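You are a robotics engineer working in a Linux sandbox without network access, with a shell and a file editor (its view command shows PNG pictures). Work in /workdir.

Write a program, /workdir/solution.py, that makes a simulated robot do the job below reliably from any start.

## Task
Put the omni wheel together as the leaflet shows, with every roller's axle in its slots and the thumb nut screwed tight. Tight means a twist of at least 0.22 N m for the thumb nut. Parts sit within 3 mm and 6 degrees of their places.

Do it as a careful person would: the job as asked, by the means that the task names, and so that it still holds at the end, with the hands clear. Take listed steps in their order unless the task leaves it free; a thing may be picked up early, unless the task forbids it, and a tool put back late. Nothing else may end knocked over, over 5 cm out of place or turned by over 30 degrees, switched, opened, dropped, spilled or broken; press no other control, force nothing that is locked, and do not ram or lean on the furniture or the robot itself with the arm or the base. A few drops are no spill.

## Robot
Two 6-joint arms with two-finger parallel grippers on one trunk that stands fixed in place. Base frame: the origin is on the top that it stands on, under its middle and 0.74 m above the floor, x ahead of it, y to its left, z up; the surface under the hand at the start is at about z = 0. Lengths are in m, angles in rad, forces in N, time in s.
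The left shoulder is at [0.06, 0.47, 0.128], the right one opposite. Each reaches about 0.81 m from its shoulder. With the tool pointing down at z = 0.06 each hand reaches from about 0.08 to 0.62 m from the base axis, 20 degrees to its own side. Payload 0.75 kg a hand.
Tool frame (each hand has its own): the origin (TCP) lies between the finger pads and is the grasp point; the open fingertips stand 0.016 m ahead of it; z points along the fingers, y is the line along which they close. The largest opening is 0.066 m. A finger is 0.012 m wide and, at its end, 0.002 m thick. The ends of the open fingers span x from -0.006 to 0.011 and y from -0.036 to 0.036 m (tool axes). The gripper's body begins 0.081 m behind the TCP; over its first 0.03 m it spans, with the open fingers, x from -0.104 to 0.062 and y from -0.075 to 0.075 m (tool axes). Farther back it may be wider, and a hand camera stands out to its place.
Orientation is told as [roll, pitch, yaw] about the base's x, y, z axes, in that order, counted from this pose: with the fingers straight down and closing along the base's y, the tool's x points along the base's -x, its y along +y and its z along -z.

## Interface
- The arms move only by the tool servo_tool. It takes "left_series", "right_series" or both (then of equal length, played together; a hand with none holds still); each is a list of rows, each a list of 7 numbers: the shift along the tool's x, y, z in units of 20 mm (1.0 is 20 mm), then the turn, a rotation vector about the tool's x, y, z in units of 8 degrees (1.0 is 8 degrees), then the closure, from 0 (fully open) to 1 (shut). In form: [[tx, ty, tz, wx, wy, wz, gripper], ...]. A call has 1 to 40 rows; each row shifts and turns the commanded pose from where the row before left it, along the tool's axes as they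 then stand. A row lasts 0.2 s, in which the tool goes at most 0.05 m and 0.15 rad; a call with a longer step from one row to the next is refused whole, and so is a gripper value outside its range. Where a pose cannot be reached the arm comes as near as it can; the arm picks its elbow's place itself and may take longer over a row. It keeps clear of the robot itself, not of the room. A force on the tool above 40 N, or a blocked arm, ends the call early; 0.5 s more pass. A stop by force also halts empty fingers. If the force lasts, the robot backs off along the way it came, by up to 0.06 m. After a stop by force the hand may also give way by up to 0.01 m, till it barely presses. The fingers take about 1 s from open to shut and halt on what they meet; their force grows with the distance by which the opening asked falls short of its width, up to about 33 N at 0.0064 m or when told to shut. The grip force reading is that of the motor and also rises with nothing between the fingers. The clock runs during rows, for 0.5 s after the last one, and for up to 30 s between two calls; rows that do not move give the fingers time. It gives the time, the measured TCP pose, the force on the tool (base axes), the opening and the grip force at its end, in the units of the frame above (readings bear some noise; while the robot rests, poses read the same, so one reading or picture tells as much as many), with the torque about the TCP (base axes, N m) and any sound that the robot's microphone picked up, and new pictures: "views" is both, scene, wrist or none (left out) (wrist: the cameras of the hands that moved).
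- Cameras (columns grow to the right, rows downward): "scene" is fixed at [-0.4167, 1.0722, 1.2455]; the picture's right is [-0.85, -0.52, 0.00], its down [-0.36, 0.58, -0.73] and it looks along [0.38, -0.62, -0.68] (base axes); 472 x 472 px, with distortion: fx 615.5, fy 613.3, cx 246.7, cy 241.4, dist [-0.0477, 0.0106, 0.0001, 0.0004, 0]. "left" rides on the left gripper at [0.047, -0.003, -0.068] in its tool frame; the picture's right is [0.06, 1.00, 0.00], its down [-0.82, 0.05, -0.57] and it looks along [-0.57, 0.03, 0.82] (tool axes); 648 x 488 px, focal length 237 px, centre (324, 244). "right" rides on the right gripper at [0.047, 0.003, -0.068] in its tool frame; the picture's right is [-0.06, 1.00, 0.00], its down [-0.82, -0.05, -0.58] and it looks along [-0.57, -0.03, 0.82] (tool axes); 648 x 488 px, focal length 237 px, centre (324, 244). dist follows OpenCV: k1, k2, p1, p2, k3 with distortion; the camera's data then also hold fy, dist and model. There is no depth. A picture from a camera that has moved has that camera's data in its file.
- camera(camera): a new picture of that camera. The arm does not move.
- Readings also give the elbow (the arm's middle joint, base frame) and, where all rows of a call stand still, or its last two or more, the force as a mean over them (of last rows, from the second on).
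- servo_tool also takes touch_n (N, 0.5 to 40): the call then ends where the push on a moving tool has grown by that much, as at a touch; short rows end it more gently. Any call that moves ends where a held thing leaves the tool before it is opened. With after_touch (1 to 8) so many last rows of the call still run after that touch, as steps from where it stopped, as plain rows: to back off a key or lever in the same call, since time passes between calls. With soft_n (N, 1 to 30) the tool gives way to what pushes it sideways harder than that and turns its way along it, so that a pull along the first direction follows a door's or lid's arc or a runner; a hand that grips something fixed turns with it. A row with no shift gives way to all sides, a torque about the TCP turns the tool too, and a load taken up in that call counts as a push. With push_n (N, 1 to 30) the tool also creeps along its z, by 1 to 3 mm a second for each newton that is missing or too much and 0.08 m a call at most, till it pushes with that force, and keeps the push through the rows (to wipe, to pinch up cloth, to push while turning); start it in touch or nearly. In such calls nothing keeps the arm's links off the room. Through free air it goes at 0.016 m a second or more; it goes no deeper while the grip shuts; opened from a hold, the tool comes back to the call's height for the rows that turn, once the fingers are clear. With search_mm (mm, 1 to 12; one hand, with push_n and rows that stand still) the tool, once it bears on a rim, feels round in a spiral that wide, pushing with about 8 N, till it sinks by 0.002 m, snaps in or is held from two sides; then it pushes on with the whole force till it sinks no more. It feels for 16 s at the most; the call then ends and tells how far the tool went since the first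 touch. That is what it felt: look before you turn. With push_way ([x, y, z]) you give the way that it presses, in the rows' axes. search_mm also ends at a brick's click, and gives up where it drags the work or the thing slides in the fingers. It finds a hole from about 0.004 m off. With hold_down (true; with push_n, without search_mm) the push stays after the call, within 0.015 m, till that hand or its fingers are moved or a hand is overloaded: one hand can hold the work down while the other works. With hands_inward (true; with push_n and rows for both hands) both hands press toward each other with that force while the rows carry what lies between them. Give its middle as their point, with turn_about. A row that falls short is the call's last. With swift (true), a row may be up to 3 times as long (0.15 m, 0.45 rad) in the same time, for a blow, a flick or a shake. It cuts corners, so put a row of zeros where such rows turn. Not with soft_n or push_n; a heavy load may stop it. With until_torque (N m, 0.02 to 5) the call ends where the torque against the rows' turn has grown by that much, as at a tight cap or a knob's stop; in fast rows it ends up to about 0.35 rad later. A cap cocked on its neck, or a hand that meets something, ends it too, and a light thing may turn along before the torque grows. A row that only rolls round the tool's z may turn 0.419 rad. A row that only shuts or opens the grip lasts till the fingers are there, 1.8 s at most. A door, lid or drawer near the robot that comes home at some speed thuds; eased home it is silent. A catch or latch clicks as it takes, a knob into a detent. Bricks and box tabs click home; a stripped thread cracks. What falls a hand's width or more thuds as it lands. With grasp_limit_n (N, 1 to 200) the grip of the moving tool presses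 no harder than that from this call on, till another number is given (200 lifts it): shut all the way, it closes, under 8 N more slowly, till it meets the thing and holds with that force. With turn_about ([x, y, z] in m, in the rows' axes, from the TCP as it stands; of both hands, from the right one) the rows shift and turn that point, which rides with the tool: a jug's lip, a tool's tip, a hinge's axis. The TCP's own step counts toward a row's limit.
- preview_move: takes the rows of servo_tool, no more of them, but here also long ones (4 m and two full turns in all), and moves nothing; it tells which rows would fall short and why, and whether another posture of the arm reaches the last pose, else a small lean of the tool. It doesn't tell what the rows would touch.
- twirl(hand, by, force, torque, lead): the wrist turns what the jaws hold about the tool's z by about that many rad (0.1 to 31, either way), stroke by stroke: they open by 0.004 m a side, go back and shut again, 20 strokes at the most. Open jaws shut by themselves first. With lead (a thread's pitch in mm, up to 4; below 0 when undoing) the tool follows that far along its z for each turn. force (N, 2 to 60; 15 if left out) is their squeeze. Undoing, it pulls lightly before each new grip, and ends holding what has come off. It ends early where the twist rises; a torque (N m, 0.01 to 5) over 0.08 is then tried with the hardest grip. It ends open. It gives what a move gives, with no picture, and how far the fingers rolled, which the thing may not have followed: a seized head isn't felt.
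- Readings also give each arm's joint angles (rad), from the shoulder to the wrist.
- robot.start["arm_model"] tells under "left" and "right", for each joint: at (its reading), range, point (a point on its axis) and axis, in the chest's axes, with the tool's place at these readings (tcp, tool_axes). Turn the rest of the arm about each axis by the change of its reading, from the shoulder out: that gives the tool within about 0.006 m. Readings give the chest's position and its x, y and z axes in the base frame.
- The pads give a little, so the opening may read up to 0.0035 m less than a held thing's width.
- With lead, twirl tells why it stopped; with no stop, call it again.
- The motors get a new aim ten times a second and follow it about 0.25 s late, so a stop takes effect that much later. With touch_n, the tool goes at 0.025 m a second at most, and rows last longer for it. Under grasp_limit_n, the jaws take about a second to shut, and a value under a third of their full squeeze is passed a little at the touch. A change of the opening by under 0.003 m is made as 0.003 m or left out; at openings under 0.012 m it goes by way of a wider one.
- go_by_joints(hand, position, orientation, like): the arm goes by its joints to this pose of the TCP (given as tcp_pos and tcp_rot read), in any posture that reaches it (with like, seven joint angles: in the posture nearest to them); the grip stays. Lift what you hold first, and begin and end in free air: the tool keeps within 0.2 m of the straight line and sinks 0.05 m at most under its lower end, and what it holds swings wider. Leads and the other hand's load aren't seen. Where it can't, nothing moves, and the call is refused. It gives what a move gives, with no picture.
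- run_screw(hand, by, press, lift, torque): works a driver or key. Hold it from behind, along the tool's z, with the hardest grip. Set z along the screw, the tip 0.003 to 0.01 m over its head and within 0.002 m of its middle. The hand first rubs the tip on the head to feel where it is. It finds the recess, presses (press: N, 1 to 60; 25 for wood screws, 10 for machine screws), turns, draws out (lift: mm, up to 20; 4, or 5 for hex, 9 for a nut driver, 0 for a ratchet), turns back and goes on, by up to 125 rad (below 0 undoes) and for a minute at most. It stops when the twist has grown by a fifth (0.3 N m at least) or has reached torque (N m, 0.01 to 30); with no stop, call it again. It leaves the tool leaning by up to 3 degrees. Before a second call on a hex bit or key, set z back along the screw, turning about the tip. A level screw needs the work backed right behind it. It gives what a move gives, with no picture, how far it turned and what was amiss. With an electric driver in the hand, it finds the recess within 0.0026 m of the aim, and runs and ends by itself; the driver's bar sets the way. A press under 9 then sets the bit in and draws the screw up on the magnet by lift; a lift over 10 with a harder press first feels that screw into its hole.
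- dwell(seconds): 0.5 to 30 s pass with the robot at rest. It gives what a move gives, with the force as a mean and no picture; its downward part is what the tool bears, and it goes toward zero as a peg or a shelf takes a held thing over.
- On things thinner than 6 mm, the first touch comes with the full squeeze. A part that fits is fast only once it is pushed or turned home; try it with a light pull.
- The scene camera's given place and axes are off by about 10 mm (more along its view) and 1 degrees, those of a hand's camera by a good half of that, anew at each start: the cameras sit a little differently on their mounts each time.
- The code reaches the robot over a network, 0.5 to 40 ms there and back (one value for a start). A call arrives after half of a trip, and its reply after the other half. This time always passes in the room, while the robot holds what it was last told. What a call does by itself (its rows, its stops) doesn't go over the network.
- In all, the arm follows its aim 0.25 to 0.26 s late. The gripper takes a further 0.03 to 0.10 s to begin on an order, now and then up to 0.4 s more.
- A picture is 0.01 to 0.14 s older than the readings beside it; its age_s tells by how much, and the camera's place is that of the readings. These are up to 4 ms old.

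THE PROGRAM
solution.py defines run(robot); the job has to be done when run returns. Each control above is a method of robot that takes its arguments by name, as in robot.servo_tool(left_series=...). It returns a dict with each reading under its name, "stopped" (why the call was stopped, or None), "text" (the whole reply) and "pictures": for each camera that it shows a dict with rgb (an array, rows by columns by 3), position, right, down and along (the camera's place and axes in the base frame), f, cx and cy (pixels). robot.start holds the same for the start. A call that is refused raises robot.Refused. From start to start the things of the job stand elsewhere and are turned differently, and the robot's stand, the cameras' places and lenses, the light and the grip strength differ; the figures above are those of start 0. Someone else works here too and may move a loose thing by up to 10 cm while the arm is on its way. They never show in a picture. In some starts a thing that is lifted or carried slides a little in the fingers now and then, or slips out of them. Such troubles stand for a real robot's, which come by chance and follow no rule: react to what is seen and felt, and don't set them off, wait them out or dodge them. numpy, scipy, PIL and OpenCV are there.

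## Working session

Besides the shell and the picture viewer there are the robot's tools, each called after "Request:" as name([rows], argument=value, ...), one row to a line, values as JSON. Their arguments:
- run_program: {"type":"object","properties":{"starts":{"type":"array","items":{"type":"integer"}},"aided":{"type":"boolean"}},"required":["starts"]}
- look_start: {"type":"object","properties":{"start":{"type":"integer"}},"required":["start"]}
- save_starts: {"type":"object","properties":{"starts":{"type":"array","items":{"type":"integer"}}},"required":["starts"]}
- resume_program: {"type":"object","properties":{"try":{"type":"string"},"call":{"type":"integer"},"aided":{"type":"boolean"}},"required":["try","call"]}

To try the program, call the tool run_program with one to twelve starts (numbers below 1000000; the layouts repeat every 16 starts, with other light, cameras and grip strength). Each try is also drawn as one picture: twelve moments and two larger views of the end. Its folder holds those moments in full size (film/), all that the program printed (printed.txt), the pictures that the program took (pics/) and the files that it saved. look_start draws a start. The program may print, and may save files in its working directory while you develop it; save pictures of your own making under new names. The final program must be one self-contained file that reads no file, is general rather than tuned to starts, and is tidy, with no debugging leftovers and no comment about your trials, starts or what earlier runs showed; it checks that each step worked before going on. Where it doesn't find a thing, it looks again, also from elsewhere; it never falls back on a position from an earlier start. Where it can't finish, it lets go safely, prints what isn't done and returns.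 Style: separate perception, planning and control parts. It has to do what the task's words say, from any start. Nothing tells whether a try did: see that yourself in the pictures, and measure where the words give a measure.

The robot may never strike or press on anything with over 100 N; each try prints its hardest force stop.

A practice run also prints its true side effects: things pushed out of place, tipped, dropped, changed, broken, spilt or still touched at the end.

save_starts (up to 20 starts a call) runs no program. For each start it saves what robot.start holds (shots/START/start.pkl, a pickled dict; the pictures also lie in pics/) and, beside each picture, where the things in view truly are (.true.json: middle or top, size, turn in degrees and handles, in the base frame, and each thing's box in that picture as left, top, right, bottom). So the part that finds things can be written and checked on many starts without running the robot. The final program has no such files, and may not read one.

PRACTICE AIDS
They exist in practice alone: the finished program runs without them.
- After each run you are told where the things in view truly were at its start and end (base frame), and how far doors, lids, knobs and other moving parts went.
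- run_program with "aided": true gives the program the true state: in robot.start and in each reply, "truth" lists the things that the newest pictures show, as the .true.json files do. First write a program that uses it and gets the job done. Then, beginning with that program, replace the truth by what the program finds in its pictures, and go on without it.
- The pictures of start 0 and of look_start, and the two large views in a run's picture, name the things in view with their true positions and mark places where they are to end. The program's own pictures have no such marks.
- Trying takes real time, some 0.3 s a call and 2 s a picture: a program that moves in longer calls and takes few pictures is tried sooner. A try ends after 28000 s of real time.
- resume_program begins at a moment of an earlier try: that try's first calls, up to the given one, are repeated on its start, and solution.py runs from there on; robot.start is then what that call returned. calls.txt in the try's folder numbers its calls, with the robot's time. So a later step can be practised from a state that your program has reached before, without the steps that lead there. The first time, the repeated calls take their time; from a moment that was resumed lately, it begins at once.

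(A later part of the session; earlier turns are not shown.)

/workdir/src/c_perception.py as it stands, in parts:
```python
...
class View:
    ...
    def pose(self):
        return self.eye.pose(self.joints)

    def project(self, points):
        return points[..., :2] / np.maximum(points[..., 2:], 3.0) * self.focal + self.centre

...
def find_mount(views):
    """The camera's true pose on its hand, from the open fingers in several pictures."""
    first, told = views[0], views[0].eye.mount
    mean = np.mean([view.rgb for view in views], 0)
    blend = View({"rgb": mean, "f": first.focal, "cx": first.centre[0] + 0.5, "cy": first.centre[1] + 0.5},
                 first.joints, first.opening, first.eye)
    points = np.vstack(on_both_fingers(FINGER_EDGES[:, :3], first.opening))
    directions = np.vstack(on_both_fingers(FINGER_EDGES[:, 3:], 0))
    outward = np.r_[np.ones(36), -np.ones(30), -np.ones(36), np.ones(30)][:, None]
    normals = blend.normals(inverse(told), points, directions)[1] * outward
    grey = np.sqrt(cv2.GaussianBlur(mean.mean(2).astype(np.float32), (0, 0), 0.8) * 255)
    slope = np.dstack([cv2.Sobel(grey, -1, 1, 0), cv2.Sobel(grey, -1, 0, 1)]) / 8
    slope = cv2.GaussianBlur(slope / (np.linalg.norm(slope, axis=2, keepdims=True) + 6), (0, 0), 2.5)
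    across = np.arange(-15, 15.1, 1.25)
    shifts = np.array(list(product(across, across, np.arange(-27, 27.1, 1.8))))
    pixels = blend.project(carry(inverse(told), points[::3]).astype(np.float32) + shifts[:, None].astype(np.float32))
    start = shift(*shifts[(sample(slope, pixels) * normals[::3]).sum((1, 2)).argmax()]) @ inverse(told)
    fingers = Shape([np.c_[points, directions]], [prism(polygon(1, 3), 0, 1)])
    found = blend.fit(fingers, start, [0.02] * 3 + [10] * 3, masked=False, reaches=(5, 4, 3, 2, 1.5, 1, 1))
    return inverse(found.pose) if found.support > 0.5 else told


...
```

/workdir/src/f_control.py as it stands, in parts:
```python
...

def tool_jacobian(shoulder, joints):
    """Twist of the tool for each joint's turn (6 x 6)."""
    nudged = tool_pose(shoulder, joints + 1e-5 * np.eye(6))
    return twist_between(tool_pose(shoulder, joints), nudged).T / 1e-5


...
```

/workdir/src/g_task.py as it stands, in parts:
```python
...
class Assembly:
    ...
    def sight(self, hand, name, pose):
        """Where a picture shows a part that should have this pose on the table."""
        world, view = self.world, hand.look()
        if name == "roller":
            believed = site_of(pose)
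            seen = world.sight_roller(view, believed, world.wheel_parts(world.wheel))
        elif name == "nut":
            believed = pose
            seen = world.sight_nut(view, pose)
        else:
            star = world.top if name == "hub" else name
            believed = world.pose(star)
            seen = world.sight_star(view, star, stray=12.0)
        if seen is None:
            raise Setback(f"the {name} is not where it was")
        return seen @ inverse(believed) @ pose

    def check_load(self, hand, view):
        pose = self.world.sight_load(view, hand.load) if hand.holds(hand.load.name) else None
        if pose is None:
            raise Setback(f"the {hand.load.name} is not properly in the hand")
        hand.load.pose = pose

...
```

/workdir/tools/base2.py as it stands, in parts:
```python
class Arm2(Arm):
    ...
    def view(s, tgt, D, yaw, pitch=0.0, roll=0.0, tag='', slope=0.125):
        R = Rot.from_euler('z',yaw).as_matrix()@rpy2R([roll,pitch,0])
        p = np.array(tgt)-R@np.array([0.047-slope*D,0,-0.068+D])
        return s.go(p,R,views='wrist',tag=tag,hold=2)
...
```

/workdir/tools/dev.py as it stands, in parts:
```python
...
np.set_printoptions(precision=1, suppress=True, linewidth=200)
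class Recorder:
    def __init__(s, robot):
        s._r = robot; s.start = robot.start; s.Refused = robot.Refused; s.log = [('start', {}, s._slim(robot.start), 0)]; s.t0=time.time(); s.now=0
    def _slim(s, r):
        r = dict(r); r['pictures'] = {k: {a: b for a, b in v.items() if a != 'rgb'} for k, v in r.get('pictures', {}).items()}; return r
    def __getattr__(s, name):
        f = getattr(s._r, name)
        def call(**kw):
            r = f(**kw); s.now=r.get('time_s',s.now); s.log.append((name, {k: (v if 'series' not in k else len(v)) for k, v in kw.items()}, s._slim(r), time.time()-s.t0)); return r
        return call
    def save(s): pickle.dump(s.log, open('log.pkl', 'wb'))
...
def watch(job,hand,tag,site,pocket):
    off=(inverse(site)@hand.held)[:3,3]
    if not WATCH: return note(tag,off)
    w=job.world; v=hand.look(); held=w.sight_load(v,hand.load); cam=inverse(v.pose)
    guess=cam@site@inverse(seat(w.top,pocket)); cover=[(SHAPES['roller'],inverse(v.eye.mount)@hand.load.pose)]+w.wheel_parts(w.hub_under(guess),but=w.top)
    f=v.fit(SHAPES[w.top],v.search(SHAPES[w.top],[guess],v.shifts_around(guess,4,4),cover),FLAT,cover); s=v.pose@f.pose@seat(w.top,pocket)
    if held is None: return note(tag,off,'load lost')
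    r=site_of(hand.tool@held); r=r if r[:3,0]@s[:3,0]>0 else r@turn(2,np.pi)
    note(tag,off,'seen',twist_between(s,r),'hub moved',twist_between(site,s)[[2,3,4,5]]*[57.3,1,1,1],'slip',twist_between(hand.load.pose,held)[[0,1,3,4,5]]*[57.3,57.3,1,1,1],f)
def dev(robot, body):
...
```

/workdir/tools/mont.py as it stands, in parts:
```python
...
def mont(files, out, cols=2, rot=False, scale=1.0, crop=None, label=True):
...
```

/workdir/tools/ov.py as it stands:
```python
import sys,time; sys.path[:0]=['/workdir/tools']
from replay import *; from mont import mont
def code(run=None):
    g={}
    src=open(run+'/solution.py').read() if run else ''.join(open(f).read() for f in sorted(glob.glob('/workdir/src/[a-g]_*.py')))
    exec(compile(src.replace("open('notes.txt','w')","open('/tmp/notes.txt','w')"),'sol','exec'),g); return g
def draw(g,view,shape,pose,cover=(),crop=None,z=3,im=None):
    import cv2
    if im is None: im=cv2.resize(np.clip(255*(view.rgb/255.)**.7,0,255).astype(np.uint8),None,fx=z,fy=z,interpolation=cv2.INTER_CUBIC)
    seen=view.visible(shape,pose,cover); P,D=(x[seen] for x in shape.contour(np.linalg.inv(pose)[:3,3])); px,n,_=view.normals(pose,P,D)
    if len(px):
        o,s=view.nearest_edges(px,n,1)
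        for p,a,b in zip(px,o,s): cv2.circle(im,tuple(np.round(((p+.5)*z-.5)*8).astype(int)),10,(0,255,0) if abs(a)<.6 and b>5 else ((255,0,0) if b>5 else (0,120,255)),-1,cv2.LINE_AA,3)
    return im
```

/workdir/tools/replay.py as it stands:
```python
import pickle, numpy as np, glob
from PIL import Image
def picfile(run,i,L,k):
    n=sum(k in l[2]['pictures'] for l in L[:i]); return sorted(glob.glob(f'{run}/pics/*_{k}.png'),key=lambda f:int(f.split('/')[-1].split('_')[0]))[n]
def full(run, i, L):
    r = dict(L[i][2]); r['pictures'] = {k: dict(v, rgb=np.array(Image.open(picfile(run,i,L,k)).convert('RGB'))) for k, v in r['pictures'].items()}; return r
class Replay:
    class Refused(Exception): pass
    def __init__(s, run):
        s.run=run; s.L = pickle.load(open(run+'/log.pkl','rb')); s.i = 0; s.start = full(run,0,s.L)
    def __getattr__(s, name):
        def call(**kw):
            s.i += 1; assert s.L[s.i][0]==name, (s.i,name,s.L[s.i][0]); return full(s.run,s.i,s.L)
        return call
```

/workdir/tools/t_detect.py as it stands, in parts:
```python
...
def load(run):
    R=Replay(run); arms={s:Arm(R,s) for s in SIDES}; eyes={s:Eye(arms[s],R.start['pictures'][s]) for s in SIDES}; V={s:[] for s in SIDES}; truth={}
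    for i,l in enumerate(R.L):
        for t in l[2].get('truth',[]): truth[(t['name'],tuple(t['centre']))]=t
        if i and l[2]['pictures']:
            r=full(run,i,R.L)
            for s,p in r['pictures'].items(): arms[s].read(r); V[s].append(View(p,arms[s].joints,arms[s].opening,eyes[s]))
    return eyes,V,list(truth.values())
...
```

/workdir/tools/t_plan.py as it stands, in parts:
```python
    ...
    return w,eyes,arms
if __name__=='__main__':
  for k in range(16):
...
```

View /workdir/runs/015_start15/film.png

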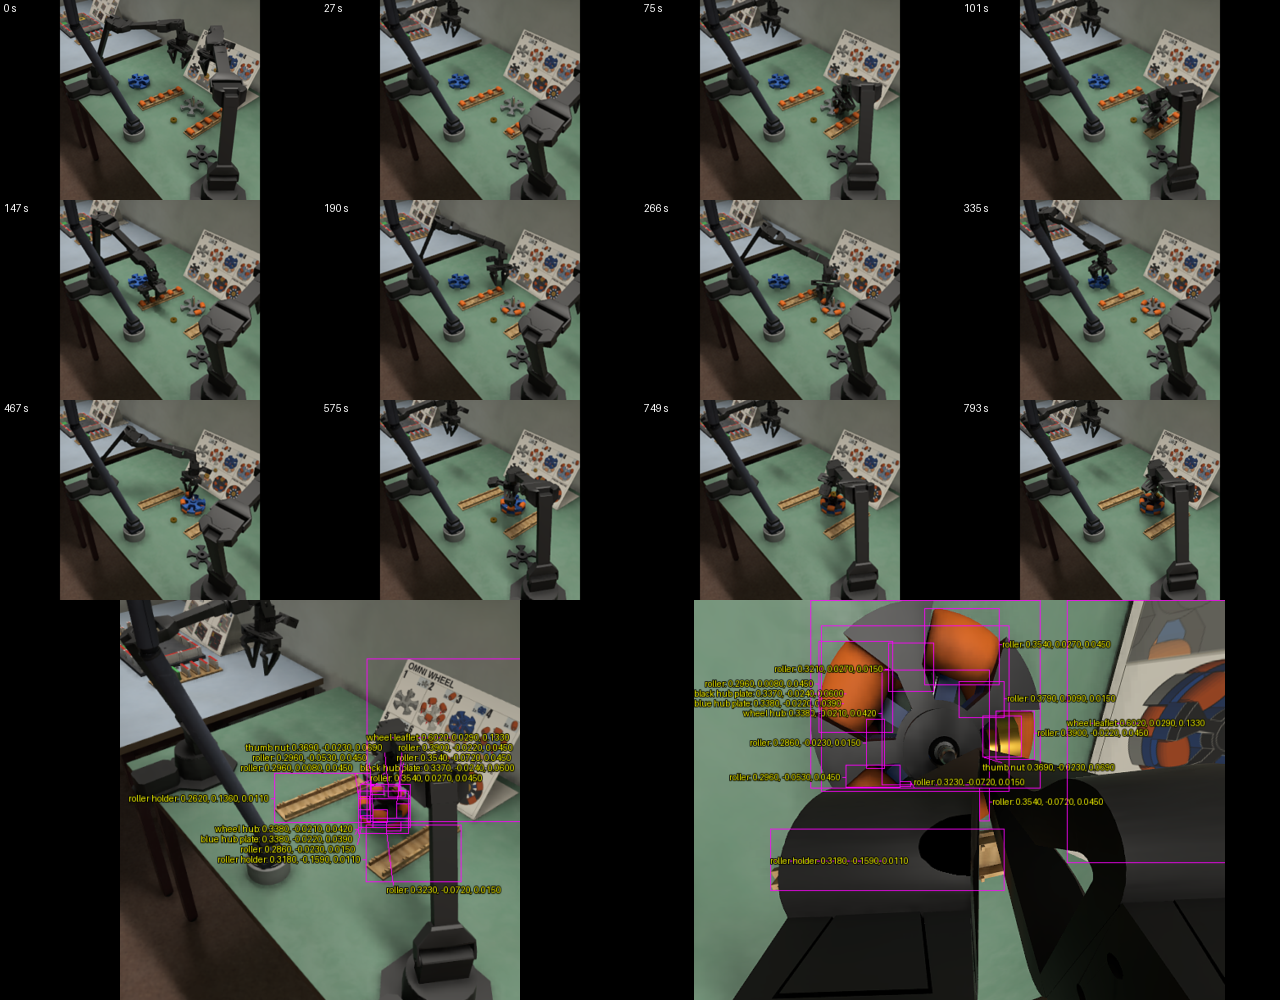

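```bash
cd /workdir; f(){ grep -v -E "^[0-9]+ [0-9]+s (star|roller|load) |nut  " $1/notes.txt; }; f runs/015_start0 | tail -22 | cut -c1-330 | sed 's/right joints allow.*//'; echo; f runs/015_start15 | tail -15 | cut -c1-330 | sed 's/right joints allow.*//'; echo; f runs/015_start15 | grep -E " (A|B|D|seated|plate|wiggle|SETBACK|mounted) " | sed 's/deg//g; s/hub moved/H/; s/  */ /g' | cut -c1-135 | head -70
```

```text
72 171s nut in hand [-0.5 -0.1 20. ] 0.70
77 177s over [-0.6 -0.4 14.3]
78 180s down [ 0.2 -0.2  9.5] F [ 0.2  2.7 -1.1] T [-0.13, 0.05, -0.03] roll -2.51 w 0.03 None 
79 181s [('wheel', 0.042, -173.0, 0), ('thumb', 0.088, -53.0, 0)]
80 184s turn [ 0.4 -0.2  7.5] [('wheel', 0.042, -174.0, 0), ('thumb', 0.086, -141.0, 0)] F [3.1 6.8 7.1] T [-0.29, 0.29, 0.09] roll -0.98 w 0.03 None 
81 186s turn [1.3 1.  6.8] [('wheel', 0.042, -175.0, 0), ('thumb', 0.086, 132.0, 0)] F [ 3.7  9.1 15.4] T [-0.58, 0.03, 0.1] roll 0.56 w 0.03 None 
82 189s turn [1.3 1.4 6.5] [('wheel', 0.042, -175.0, 0), ('thumb', 0.086, 44.0, 0)] F [0.2 2.4 9.3] T [-0.28, 0.0, 0.04] roll 2.09 w 0.03 None 
83 216s twirl [1.6 0.5 6.4] F [ -7.4 -10.6  -1.7] T [0.21, -0.26, 0.05] roll 3.06 w 0.03 the arm has no room for the strokes fingers rolled: 0.576 strokes: 4 stopped: the arm has no room for the strokes
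84 218s [('wheel', 0.042, -175.0, 0), ('thumb', 0.086, 13.0, 0)]
85 274s twirl [-2.9 -1.7 18. ] F [ -9.6 -15.5  -6.4] T [0.28, -0.1, 0.03] roll 3.06 w 0.07 the force on the tool changed by as much as was asked; the commanded pose is now the measured one stopped: the force on the tool changed by as much as was asked; the commanded pose is now the measured one fingers rolled: 0.035 strokes: 2
86 274s [('wheel', 0.042, -176.0, 0), ('thumb', 0.086, 13.0, 0)]
87 279s twirl [-2.2 -2.2 18.5] F [3.3 6.8 2. ] T [-0.26, 0.08, 0.01] roll 3.06 w 0.00 the jaws are shut, and hold nothing fingers rolled: 0.0 strokes: 0 stopped: the jaws are shut, and hold nothing
88 280s [('wheel', 0.042, -176.0, 0), ('thumb', 0.086, 13.0, 0)]
89 282s twirl [-2.4 -2.3 18.3] F [-2.2 -4.1 -2.1] T [0.09, -0.13, -0.06] roll 3.06 w 0.00 the jaws are shut, and hold nothing fingers rolled: 0.0 strokes: 0 stopped: the jaws are shut, and hold nothing
90 283s [('wheel', 0.042, -176.0, 0), ('thumb', 0.086, 13.0, 0)]
91 285s twirl [-2.  -2.2 18.7] F [-1.6 -2.8 -1.4] T [0.04, -0.14, -0.03] roll 3.06 w 0.00 the jaws are shut, and hold nothing fingers rolled: 0.0 strokes: 0 stopped: the jaws are shut, and hold nothing
92 285s [('wheel', 0.042, -176.0, 0), ('thumb', 0.086, 13.0, 0)]
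93 287s twirl [-2.  -2.2 18.9] F [-0.5 -1.4 -1.3] T [0.02, -0.11, 0.0] roll 3.06 w 0.00 the jaws are shut, and hold nothing fingers rolled: 0.0 strokes: 0 stopped: the jaws are shut, and hold nothing
94 288s [('wheel', 0.042, -176.0, 0), ('thumb', 0.086, 13.0, 0)]
95 290s twirl [-1.8 -2.4 18.9] F [-0.6 -0.5 -1.2] T [0.06, -0.1, 0.0] roll 3.06 w 0.00 the jaws are shut, and hold nothing fingers rolled: 0.0 strokes: 0 stopped: the jaws are shut, and hold nothing
96 291s [('wheel', 0.042, -176.0, 0), ('thumb', 0.086, 13.0, 0)]
96 291s END real 422

393 776s twirl [ 9.7  8.2 12.4] F [-2.  -3.6 -0.6] T [0.22, -0.04, 0.05] roll 2.63 w 0.00 the grip shut on nothing fingers rolled: 0.0 strokes: 0 stopped: the grip shut on nothing
394 777s [('wheel', 0.042, -107.0, 0), ('thumb', 0.069, -96.0, 81)]
395 779s twirl [ 9.7  8.2 12.3] F [-2.1 -3.7 -0.6] T [0.15, -0.05, -0.02] roll 2.63 w 0.00 the jaws are shut, and hold nothing fingers rolled: 0.0 strokes: 0 stopped: the jaws are shut, and hold nothing
396 780s [('wheel', 0.042, -107.0, 0), ('thumb', 0.069, -96.0, 81)]
397 782s twirl [ 9.8  8.2 12.2] F [-1.1 -2.9 -0.4] T [0.15, 0.01, -0.01] roll 2.63 w 0.00 the jaws are shut, and hold nothing fingers rolled: 0.0 strokes: 0 stopped: the jaws are shut, and hold nothing
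398 782s [('wheel', 0.042, -107.0, 0), ('thumb', 0.069, -96.0, 81)]
399 784s twirl [ 9.8  8.1 12.1] F [-0.5 -2.7  0.3] T [0.12, -0.04, 0.0] roll 2.63 w 0.00 the jaws are shut, and hold nothing fingers rolled: 0.0 strokes: 0 stopped: the jaws are shut, and hold nothing
400 785s [('wheel', 0.042, -107.0, 0), ('thumb', 0.069, -96.0, 81)]
401 787s twirl [ 9.8  8.2 11.9] F [-1.3 -2.2  0.2] T [0.16, 0.01, -0.01] roll 2.63 w 0.00 the jaws are shut, and hold nothing fingers rolled: 0.0 strokes: 0 stopped: the jaws are shut, and hold nothing
402 788s [('wheel', 0.042, -107.0, 0), ('thumb', 0.069, -96.0, 81)]
403 790s twirl [ 9.9  8.1 12. ] F [-0.4 -2.8  0.8] T [0.1, 0.0, 0.01] roll 2.63 w 0.00 the jaws are shut, and hold nothing fingers rolled: 0.0 strokes: 0 stopped: the jaws are shut, and hold nothing
404 791s [('wheel', 0.042, -107.0, 0), ('thumb', 0.069, -96.0, 81)]
405 793s twirl [10.   8.  11.9] F [-0.7 -2.3  1.3] T [0.1, 0.01, 0.01] roll 2.63 w 0.00 the jaws are shut, and hold nothing fingers rolled: 0.0 strokes: 0 stopped: the jaws are shut, and hold nothing
406 794s [('wheel', 0.042, -107.0, 0), ('thumb', 0.069, -96.0, 81)]
406 794s END real 1249

32 72s A [-0.1 0.1 12.3] seen [ -0.1 -11.3 -1.5] [-1. -0.8 14.3] H [ 0. -0.1 0.1 -0.4] slip [ 1.4 -3.9 -1.8 -0.4 -0.8] 0.91/182
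38 79s B [-2.3 -0.4 11.7] seen [ 0.1 -7.8 0.1] [-2. -0.2 12.1] H [-0. -0.2 -0.1 -0.3] slip [0.2 0. 0.1 0.1 0. ] 0.92/176
40 83s D [-1. 0.1 -0.4] seen [ 0.1 0.6 -0. ] [-0.6 0.4 0.3] H [-0.1 -0.3 0. -0.4] slip [ 0.5 0.4 -0.3 0.3 -0.1] 0.91/181
44 89s seated [0.1 0.4 0.2] [-0.2 0.7 -0.8]
56 116s A [ 0. 0.2 13.1] seen [ 0.2 -8.3 0.2] [ 0.3 0.3 13.6] H [ 0. -0.1 0. -0.3] slip [-0.1 -0.4 0.1 -0. 0.1] 0.97/156
61 122s B [-2. 0.5 12.3] seen [ 0.3 -8.3 1.7] [-0.1 0.6 12.7] H [-1.3 -2. -0.1 -0.4] slip [-0.1 -0.2 0. -0. 0.1] 0.94/151
63 126s D [-0. -0.2 -1. ] seen [ 0.3 -0.9 0.2] [ 0.8 0.2 -0.9] H [-0.3 -0.7 -0.4 -0.3] slip [-0.1 -1. 0.2 0. 0.2] 0.97/165
67 132s seated [ 0.3 -0.4 1.2] [ 0.5 0.4 -0.8]
80 163s A [ 0.4 -0.1 12.4] seen [ 0.1 -7.5 0.1] [ 0.3 0.4 12.9] H [ 0. -0. 0. 0.1] slip [-0.4 0.4 -0.3 0. -0.1] 0.95/194
86 170s B [-2.8 0.4 12.8] seen [ 0.2 -7.5 1.1] [-1.8 0.2 12.8] H [-0.7 -1.1 0.1 0.1] slip [-0.5 0.4 -0.3 0. -0.1] 0.95/190
88 174s D [ 0.1 0.4 -0.7] seen [0.1 1. 0.2] [ 0.6 0.5 -0.3] H [-0.1 -0.7 -0.2 -0. ] slip [ 0.1 0.9 -0.3 0. -0.1] 0.96/212
92 181s seated [-0.5 -9.3 -6.6] [ 2.8 2.3 -3.6]
95 191s SETBACK the roller is not where it was
127 261s A [-0. 0.3 12.6] seen [ 0.1 -7.9 0.2] [ 0.1 0.5 12.6] H [ 0. -0.1 -0. 0.1] slip [ 0.2 -0. 0. -0.1 0. ] 0.77/109
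133 268s B [-2.1 -0.4 13.2] seen [ 0. -8.1 -0.3] [-1.4 -0.2 13.9] H [-0.1 -0.1 -0.1 0.1] slip [ 0.4 0.1 -0.5 -0.2 -0.4] 0.83/125
135 272s D [-0.5 -0. -0.3] seen [ 0.2 -0.3 0.2] [ 0.6 -0. 0.6] H [-0.3 -0.5 0.2 0.2] slip [ 0.1 0.4 -1.2 -0.1 -0.8] 0.87/147
139 278s seated [ 0. 0.7 -0. ] [-0.2 0.6 -0.7]
152 306s A [-0.4 -0.1 12.3] seen [-0.1 -6.5 0.1] [-1.2 0.1 11.9] H [ 0.4 0.5 -0.2 -0.2] slip [ 0.3 -1.6 0.5 0.2 0.4] 0.89/149
158 313s B [-3. 0.5 14. ] seen [-0.1 -6.9 0.6] [-2.9 0.5 14. ] H [-0.4 -0.6 0. -0.2] slip [ 0.3 -1.1 0.3 0.1 0.2] 0.89/153
162 319s D [-1.5 -0.1 0.4] seen [-0.2 -2. -0.1] [0.1 0.1 0. ] H [-1. -1.3 -0.2 0.1] slip [0.3 2.5 0.1 0.1 0.1] 0.90/137
166 325s seated [-0.2 -1.8 -0.9] [ 0.4 0.2 -0.1]
186 363s plate 69.85 [ 0. 0.8 -0.2] [-1.6 0. 68.9]
192 370s plate 54.90 [-0. 0.3 0.2] [-1. -0.2 53.7]
197 379s plate 13.50 [-0.1 0.1 0.1] [-0.3 -0. 13.1]
198 382s plate -0.50 [-0.2 -0. 0.1] [ 0.2 -0.3 -0.1]
199 383s plate end [ 0.1 -0.1 0. ] [ 0.2 -0.1 0.1]
203 390s mounted [-0.1 0.1 0. ] [0.3 0. 0.2]
220 421s A [ 0.4 0.1 13. ] seen [ 0.1 -9.2 -0.2] [ 0.1 0.1 12.8] H [-0. 0.2 -0.1 0.1] slip [-0. -1.1 -0. -0.1 -0.1] 0.88/232
226 428s B [-2.2 0.3 12.1] seen [ 0.1 -6.8 0.6] [-1.8 0.6 11.8] H [-0.3 0. -0.1 0. ] slip [-0.3 1.4 -0.2 -0.1 0.2] 0.91/246
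228 432s D [-0.1 0.8 -0.1] seen [ 0.1 -0.5 0.1] [ 0.5 0.6 -0.1] H [-0.2 -0.3 0.1 -0.2] slip [ 0.1 -0.5 0.3 0.1 0.3] 0.88/235
232 438s seated [ 0. -1.7 -0.2] [ 0.4 0.2 -0.9]
252 471s A [ 0.7 0.6 12.4] seen [ -0.1 -10.2 -0.2] [-0.5 0.4 12.3] H [ 0.2 0.4 -0.1 -0.3] slip [-0.5 2.3 0.4 0.1 0.7] 0.87/200
258 478s B [-3.6 -0.2 16.3] seen [-0.1 -9.5 0.6] [-4.1 -0.7 15.7] H [-0.6 -0.6 0.4 0.1] slip [-0.5 1.8 0.6 0.2 0.9] 0.88/219
262 484s D [0. 0.3 0.3] seen [-0. -2. 0.5] [-0.1 0. 0.2] H [-0.8 -0.8 0.2 -0.1] slip [-0.5 2.4 -0. 0. 1. ] 0.88/206
266 491s seated [-0.2 0.1 -0.1] [ 0.1 -0.1 -0.3]
278 523s A [ 0.5 0.3 12.6] seen [-0. -7.8 0.2] [ 0.4 0.5 13. ] H [ 0.1 0.1 -0.1 -0.2] slip [-0.1 0.1 0. 0.1 0. ] 0.86/174
280 526s B [-1.5 -0.7 12. ] seen [-0. -7.4 0.5] [-1.6 -0.6 12.5] H [ 0.1 0. 0. -0.3] slip [-0.2 0.7 -0.1 0. -0. ] 0.89/181
282 531s D [-1.4 -0. -0.1] load lost
286 536s seated [-0.1 -2.6 -0.2] [-0.7 0.1 0.5]
298 562s A [ 0.4 -0.5 12.7] seen [-0.1 -5.2 0.4] [ 1.1 -1.5 12.5] H [-0.1 -0.2 0. 0.1] slip [ 0.3 -3.5 0.4 0. -0. ] 0.84/190
300 565s B [-2. 0.5 12.5] seen [-0.1 -8.8 -0.2] [-2. 0.4 12.4] H [-0.1 -0.2 0. -0. ] slip [-0. 0.7 0. 0. 0.1] 0.87/203
302 569s D [-0.8 0.5 0.1] seen [-0.1 5.1 1. ] [-0.7 0.6 -0.6] H [-0.1 -0. -0. 0.2] slip [ 0.4 -5.1 0.6 -0.1 -0. ] 0.88/208
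306 575s seated [-0. 1.4 -0.1] [-0.9 0.3 -1.6]
309 587s SETBACK the roller is not where it was
340 653s A [ 0.5 0.1 12.8] seen [ 0. -8.1 -0. ] [ 0.9 0.3 13.2] H [0.1 0.2 0. 0.3] slip [ 0.2 -0. -0.1 -0.1 -0. ] 0.84/130
343 657s B [-1.7 0.3 12.9] seen [-0.1 -7.9 -0.3] [-1.8 -0.2 13.2] H [ 0.1 -0.3 -0. 0.1] slip [ 0.2 0. -0.3 -0.1 -0.1] 0.86/143
345 661s D [-0.6 0.1 0.7] seen [ 0. -0. -0.] [-0.2 0.1 0.2] H [ 0. -0.2 -0.1 0.4] slip [-0.2 0. 0. -0.1 -0.1] 0.84/161
349 667s seated [0.1 1. 0.3] [-0.5 -0.1 -0.2]
359 695s plate 40.30 [ 0. 0.2 -0.1] [-0.2 -0.1 42.2]
365 703s plate 14.05 [-0.7 0.7 -0.2] [-0.3 -1.8 14.5]
366 706s plate 13.50 [-0.1 0.2 0. ] [-1.2 0.1 12.6]
367 709s plate -0.50 [-0.3 0.2 0.1] [-0.4 0. 0.1]
368 709s plate end [-0.2 -0.1 0.3] [-0.4 0.2 0.2]
372 716s mounted [-0.2 -0. 0.2] [-0.6 0.4 0.1]
```

```bash
cd /workdir; cat > tools/harvest.py <<'E'
from ov import *
import os
def harvest(run):
    f=run+'/sights.pkl'
    if os.path.exists(f): return pickle.load(open(f,'rb'))
    g=code(run); S=[]; W=g['World']; R=Replay(run); names={id(v):k for k,v in g['SHAPES'].items()}
    vi=g['View'].__init__
    def init(s,*a): vi(s,*a); s.call=R.i
    g['View'].__init__=init
    def wrap(kind):
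        F=getattr(W,kind)
        def call(s,view,*a,**k):
            side='left' if view.eye.shoulder[1]>0 else 'right'
            d=dict(kind=kind,run=run,call=view.call,now=R.i,side=side,file=picfile(run,view.call,R.L,side),meta=R.L[view.call][2]['pictures'][side],joints=view.joints,opening=view.opening,mount=view.eye.mount.copy(),errors=view.eye.errors.copy(),tint=view.eye.table_tint,shoulder=view.eye.shoulder,kw=k,stack=list(s.stack),filled={a:set(b) for a,b in s.filled.items()},places=s.calibration.places.copy(),leaflet=s.leaflet)
            d['args']=[[(names[id(x)],p) for x,p in y] if isinstance(y,list) else ((y.name,y.pose.copy()) if hasattr(y,'pose') else y) for y in a]
            d['result']=r=F(s,view,*a,**k); S.append(d); return r
        setattr(W,kind,call)
    for k in ('sight_roller','sight_load','sight_star','sight_nut'): wrap(k)
    g['Recorder'].save=lambda s:0; g['print']=lambda *a,**k:0; g['run'](R); pickle.dump(S,open(f,'wb')); return S
def view_of(n,d):
    eye=n['Eye'].__new__(n['Eye']); eye.shoulder,eye.mount,eye.errors,eye.table_tint=d['shoulder'],d['mount'],d['errors'].copy(),d['tint']
    return n['View'](dict(d['meta'],rgb=np.array(Image.open(d['file']).convert('RGB'))),d['joints'],d['opening'],eye)
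def redo(n,d):
    v=view_of(n,d); w=n['World']([v.eye]); w.stack=list(d['stack']); w.filled=d['filled']; w.calibration.places=d['places'].copy(); w.leaflet=d['leaflet']; fits=[]; F=v.fit
    def fit(shape,start,spread,cover=(),**k):
        r=F(shape,start,spread,cover,**k); fits.append((shape,r,cover)); return r
    v.fit=fit
    a=[[(n['SHAPES'][x],p) for x,p in y] if isinstance(y,list) else (n['Load'](*y) if isinstance(y,tuple) else y) for y in d['args']]
    return v,getattr(w,d['kind'])(v,*a,**d['kw']),fits
def tile(n,v,fit,half=200,z=3,text=''):
    import cv2
    im=draw(n,v,fit[0],fit[1].pose,fit[2],z=z); u=v.project(fit[1].pose[:3,3])*z; x,y=int(np.clip(u[0],half,648*z-half)),int(np.clip(u[1],half,488*z-half)); im=im[y-half:y+half,x-half:x+half].copy()
    cv2.putText(im,text+' %.2f/%d'%(fit[1].support,fit[1].count),(4,16),0,.5,(255,255,0)); return im
if __name__=='__main__':
    for r in sys.argv[1:]: print(r,len(harvest(os.path.abspath(r))))
E
cd tools; python3 harvest.py ../runs/015_start15 & python3 harvest.py ../runs/015_start12 ../runs/015_start0 ../runs/015_start3 ../runs/014_start3; wait
cat > o.py <<'E'
from harvest import *
n=code(); n['note']=lambda *a:0; out=[]
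for d in harvest('/workdir/runs/015_start15'):
    if d['call'] in (32,92,95,282,298,302,306,309,286) and d['kind'] in('sight_roller','sight_load'):
        v,r,f=redo(n,d); out.append(tile(n,v,f[-1],210,3 if d['kind']=='sight_load' else 4,str(d['call'])))
mont(out[:9],'/workdir/view/a.png',3)
E
python3 o.py
```

```text
../runs/015_start15 217
../runs/015_start12 46
../runs/015_start0 61
../runs/015_start3 61
../runs/014_start3 110
```

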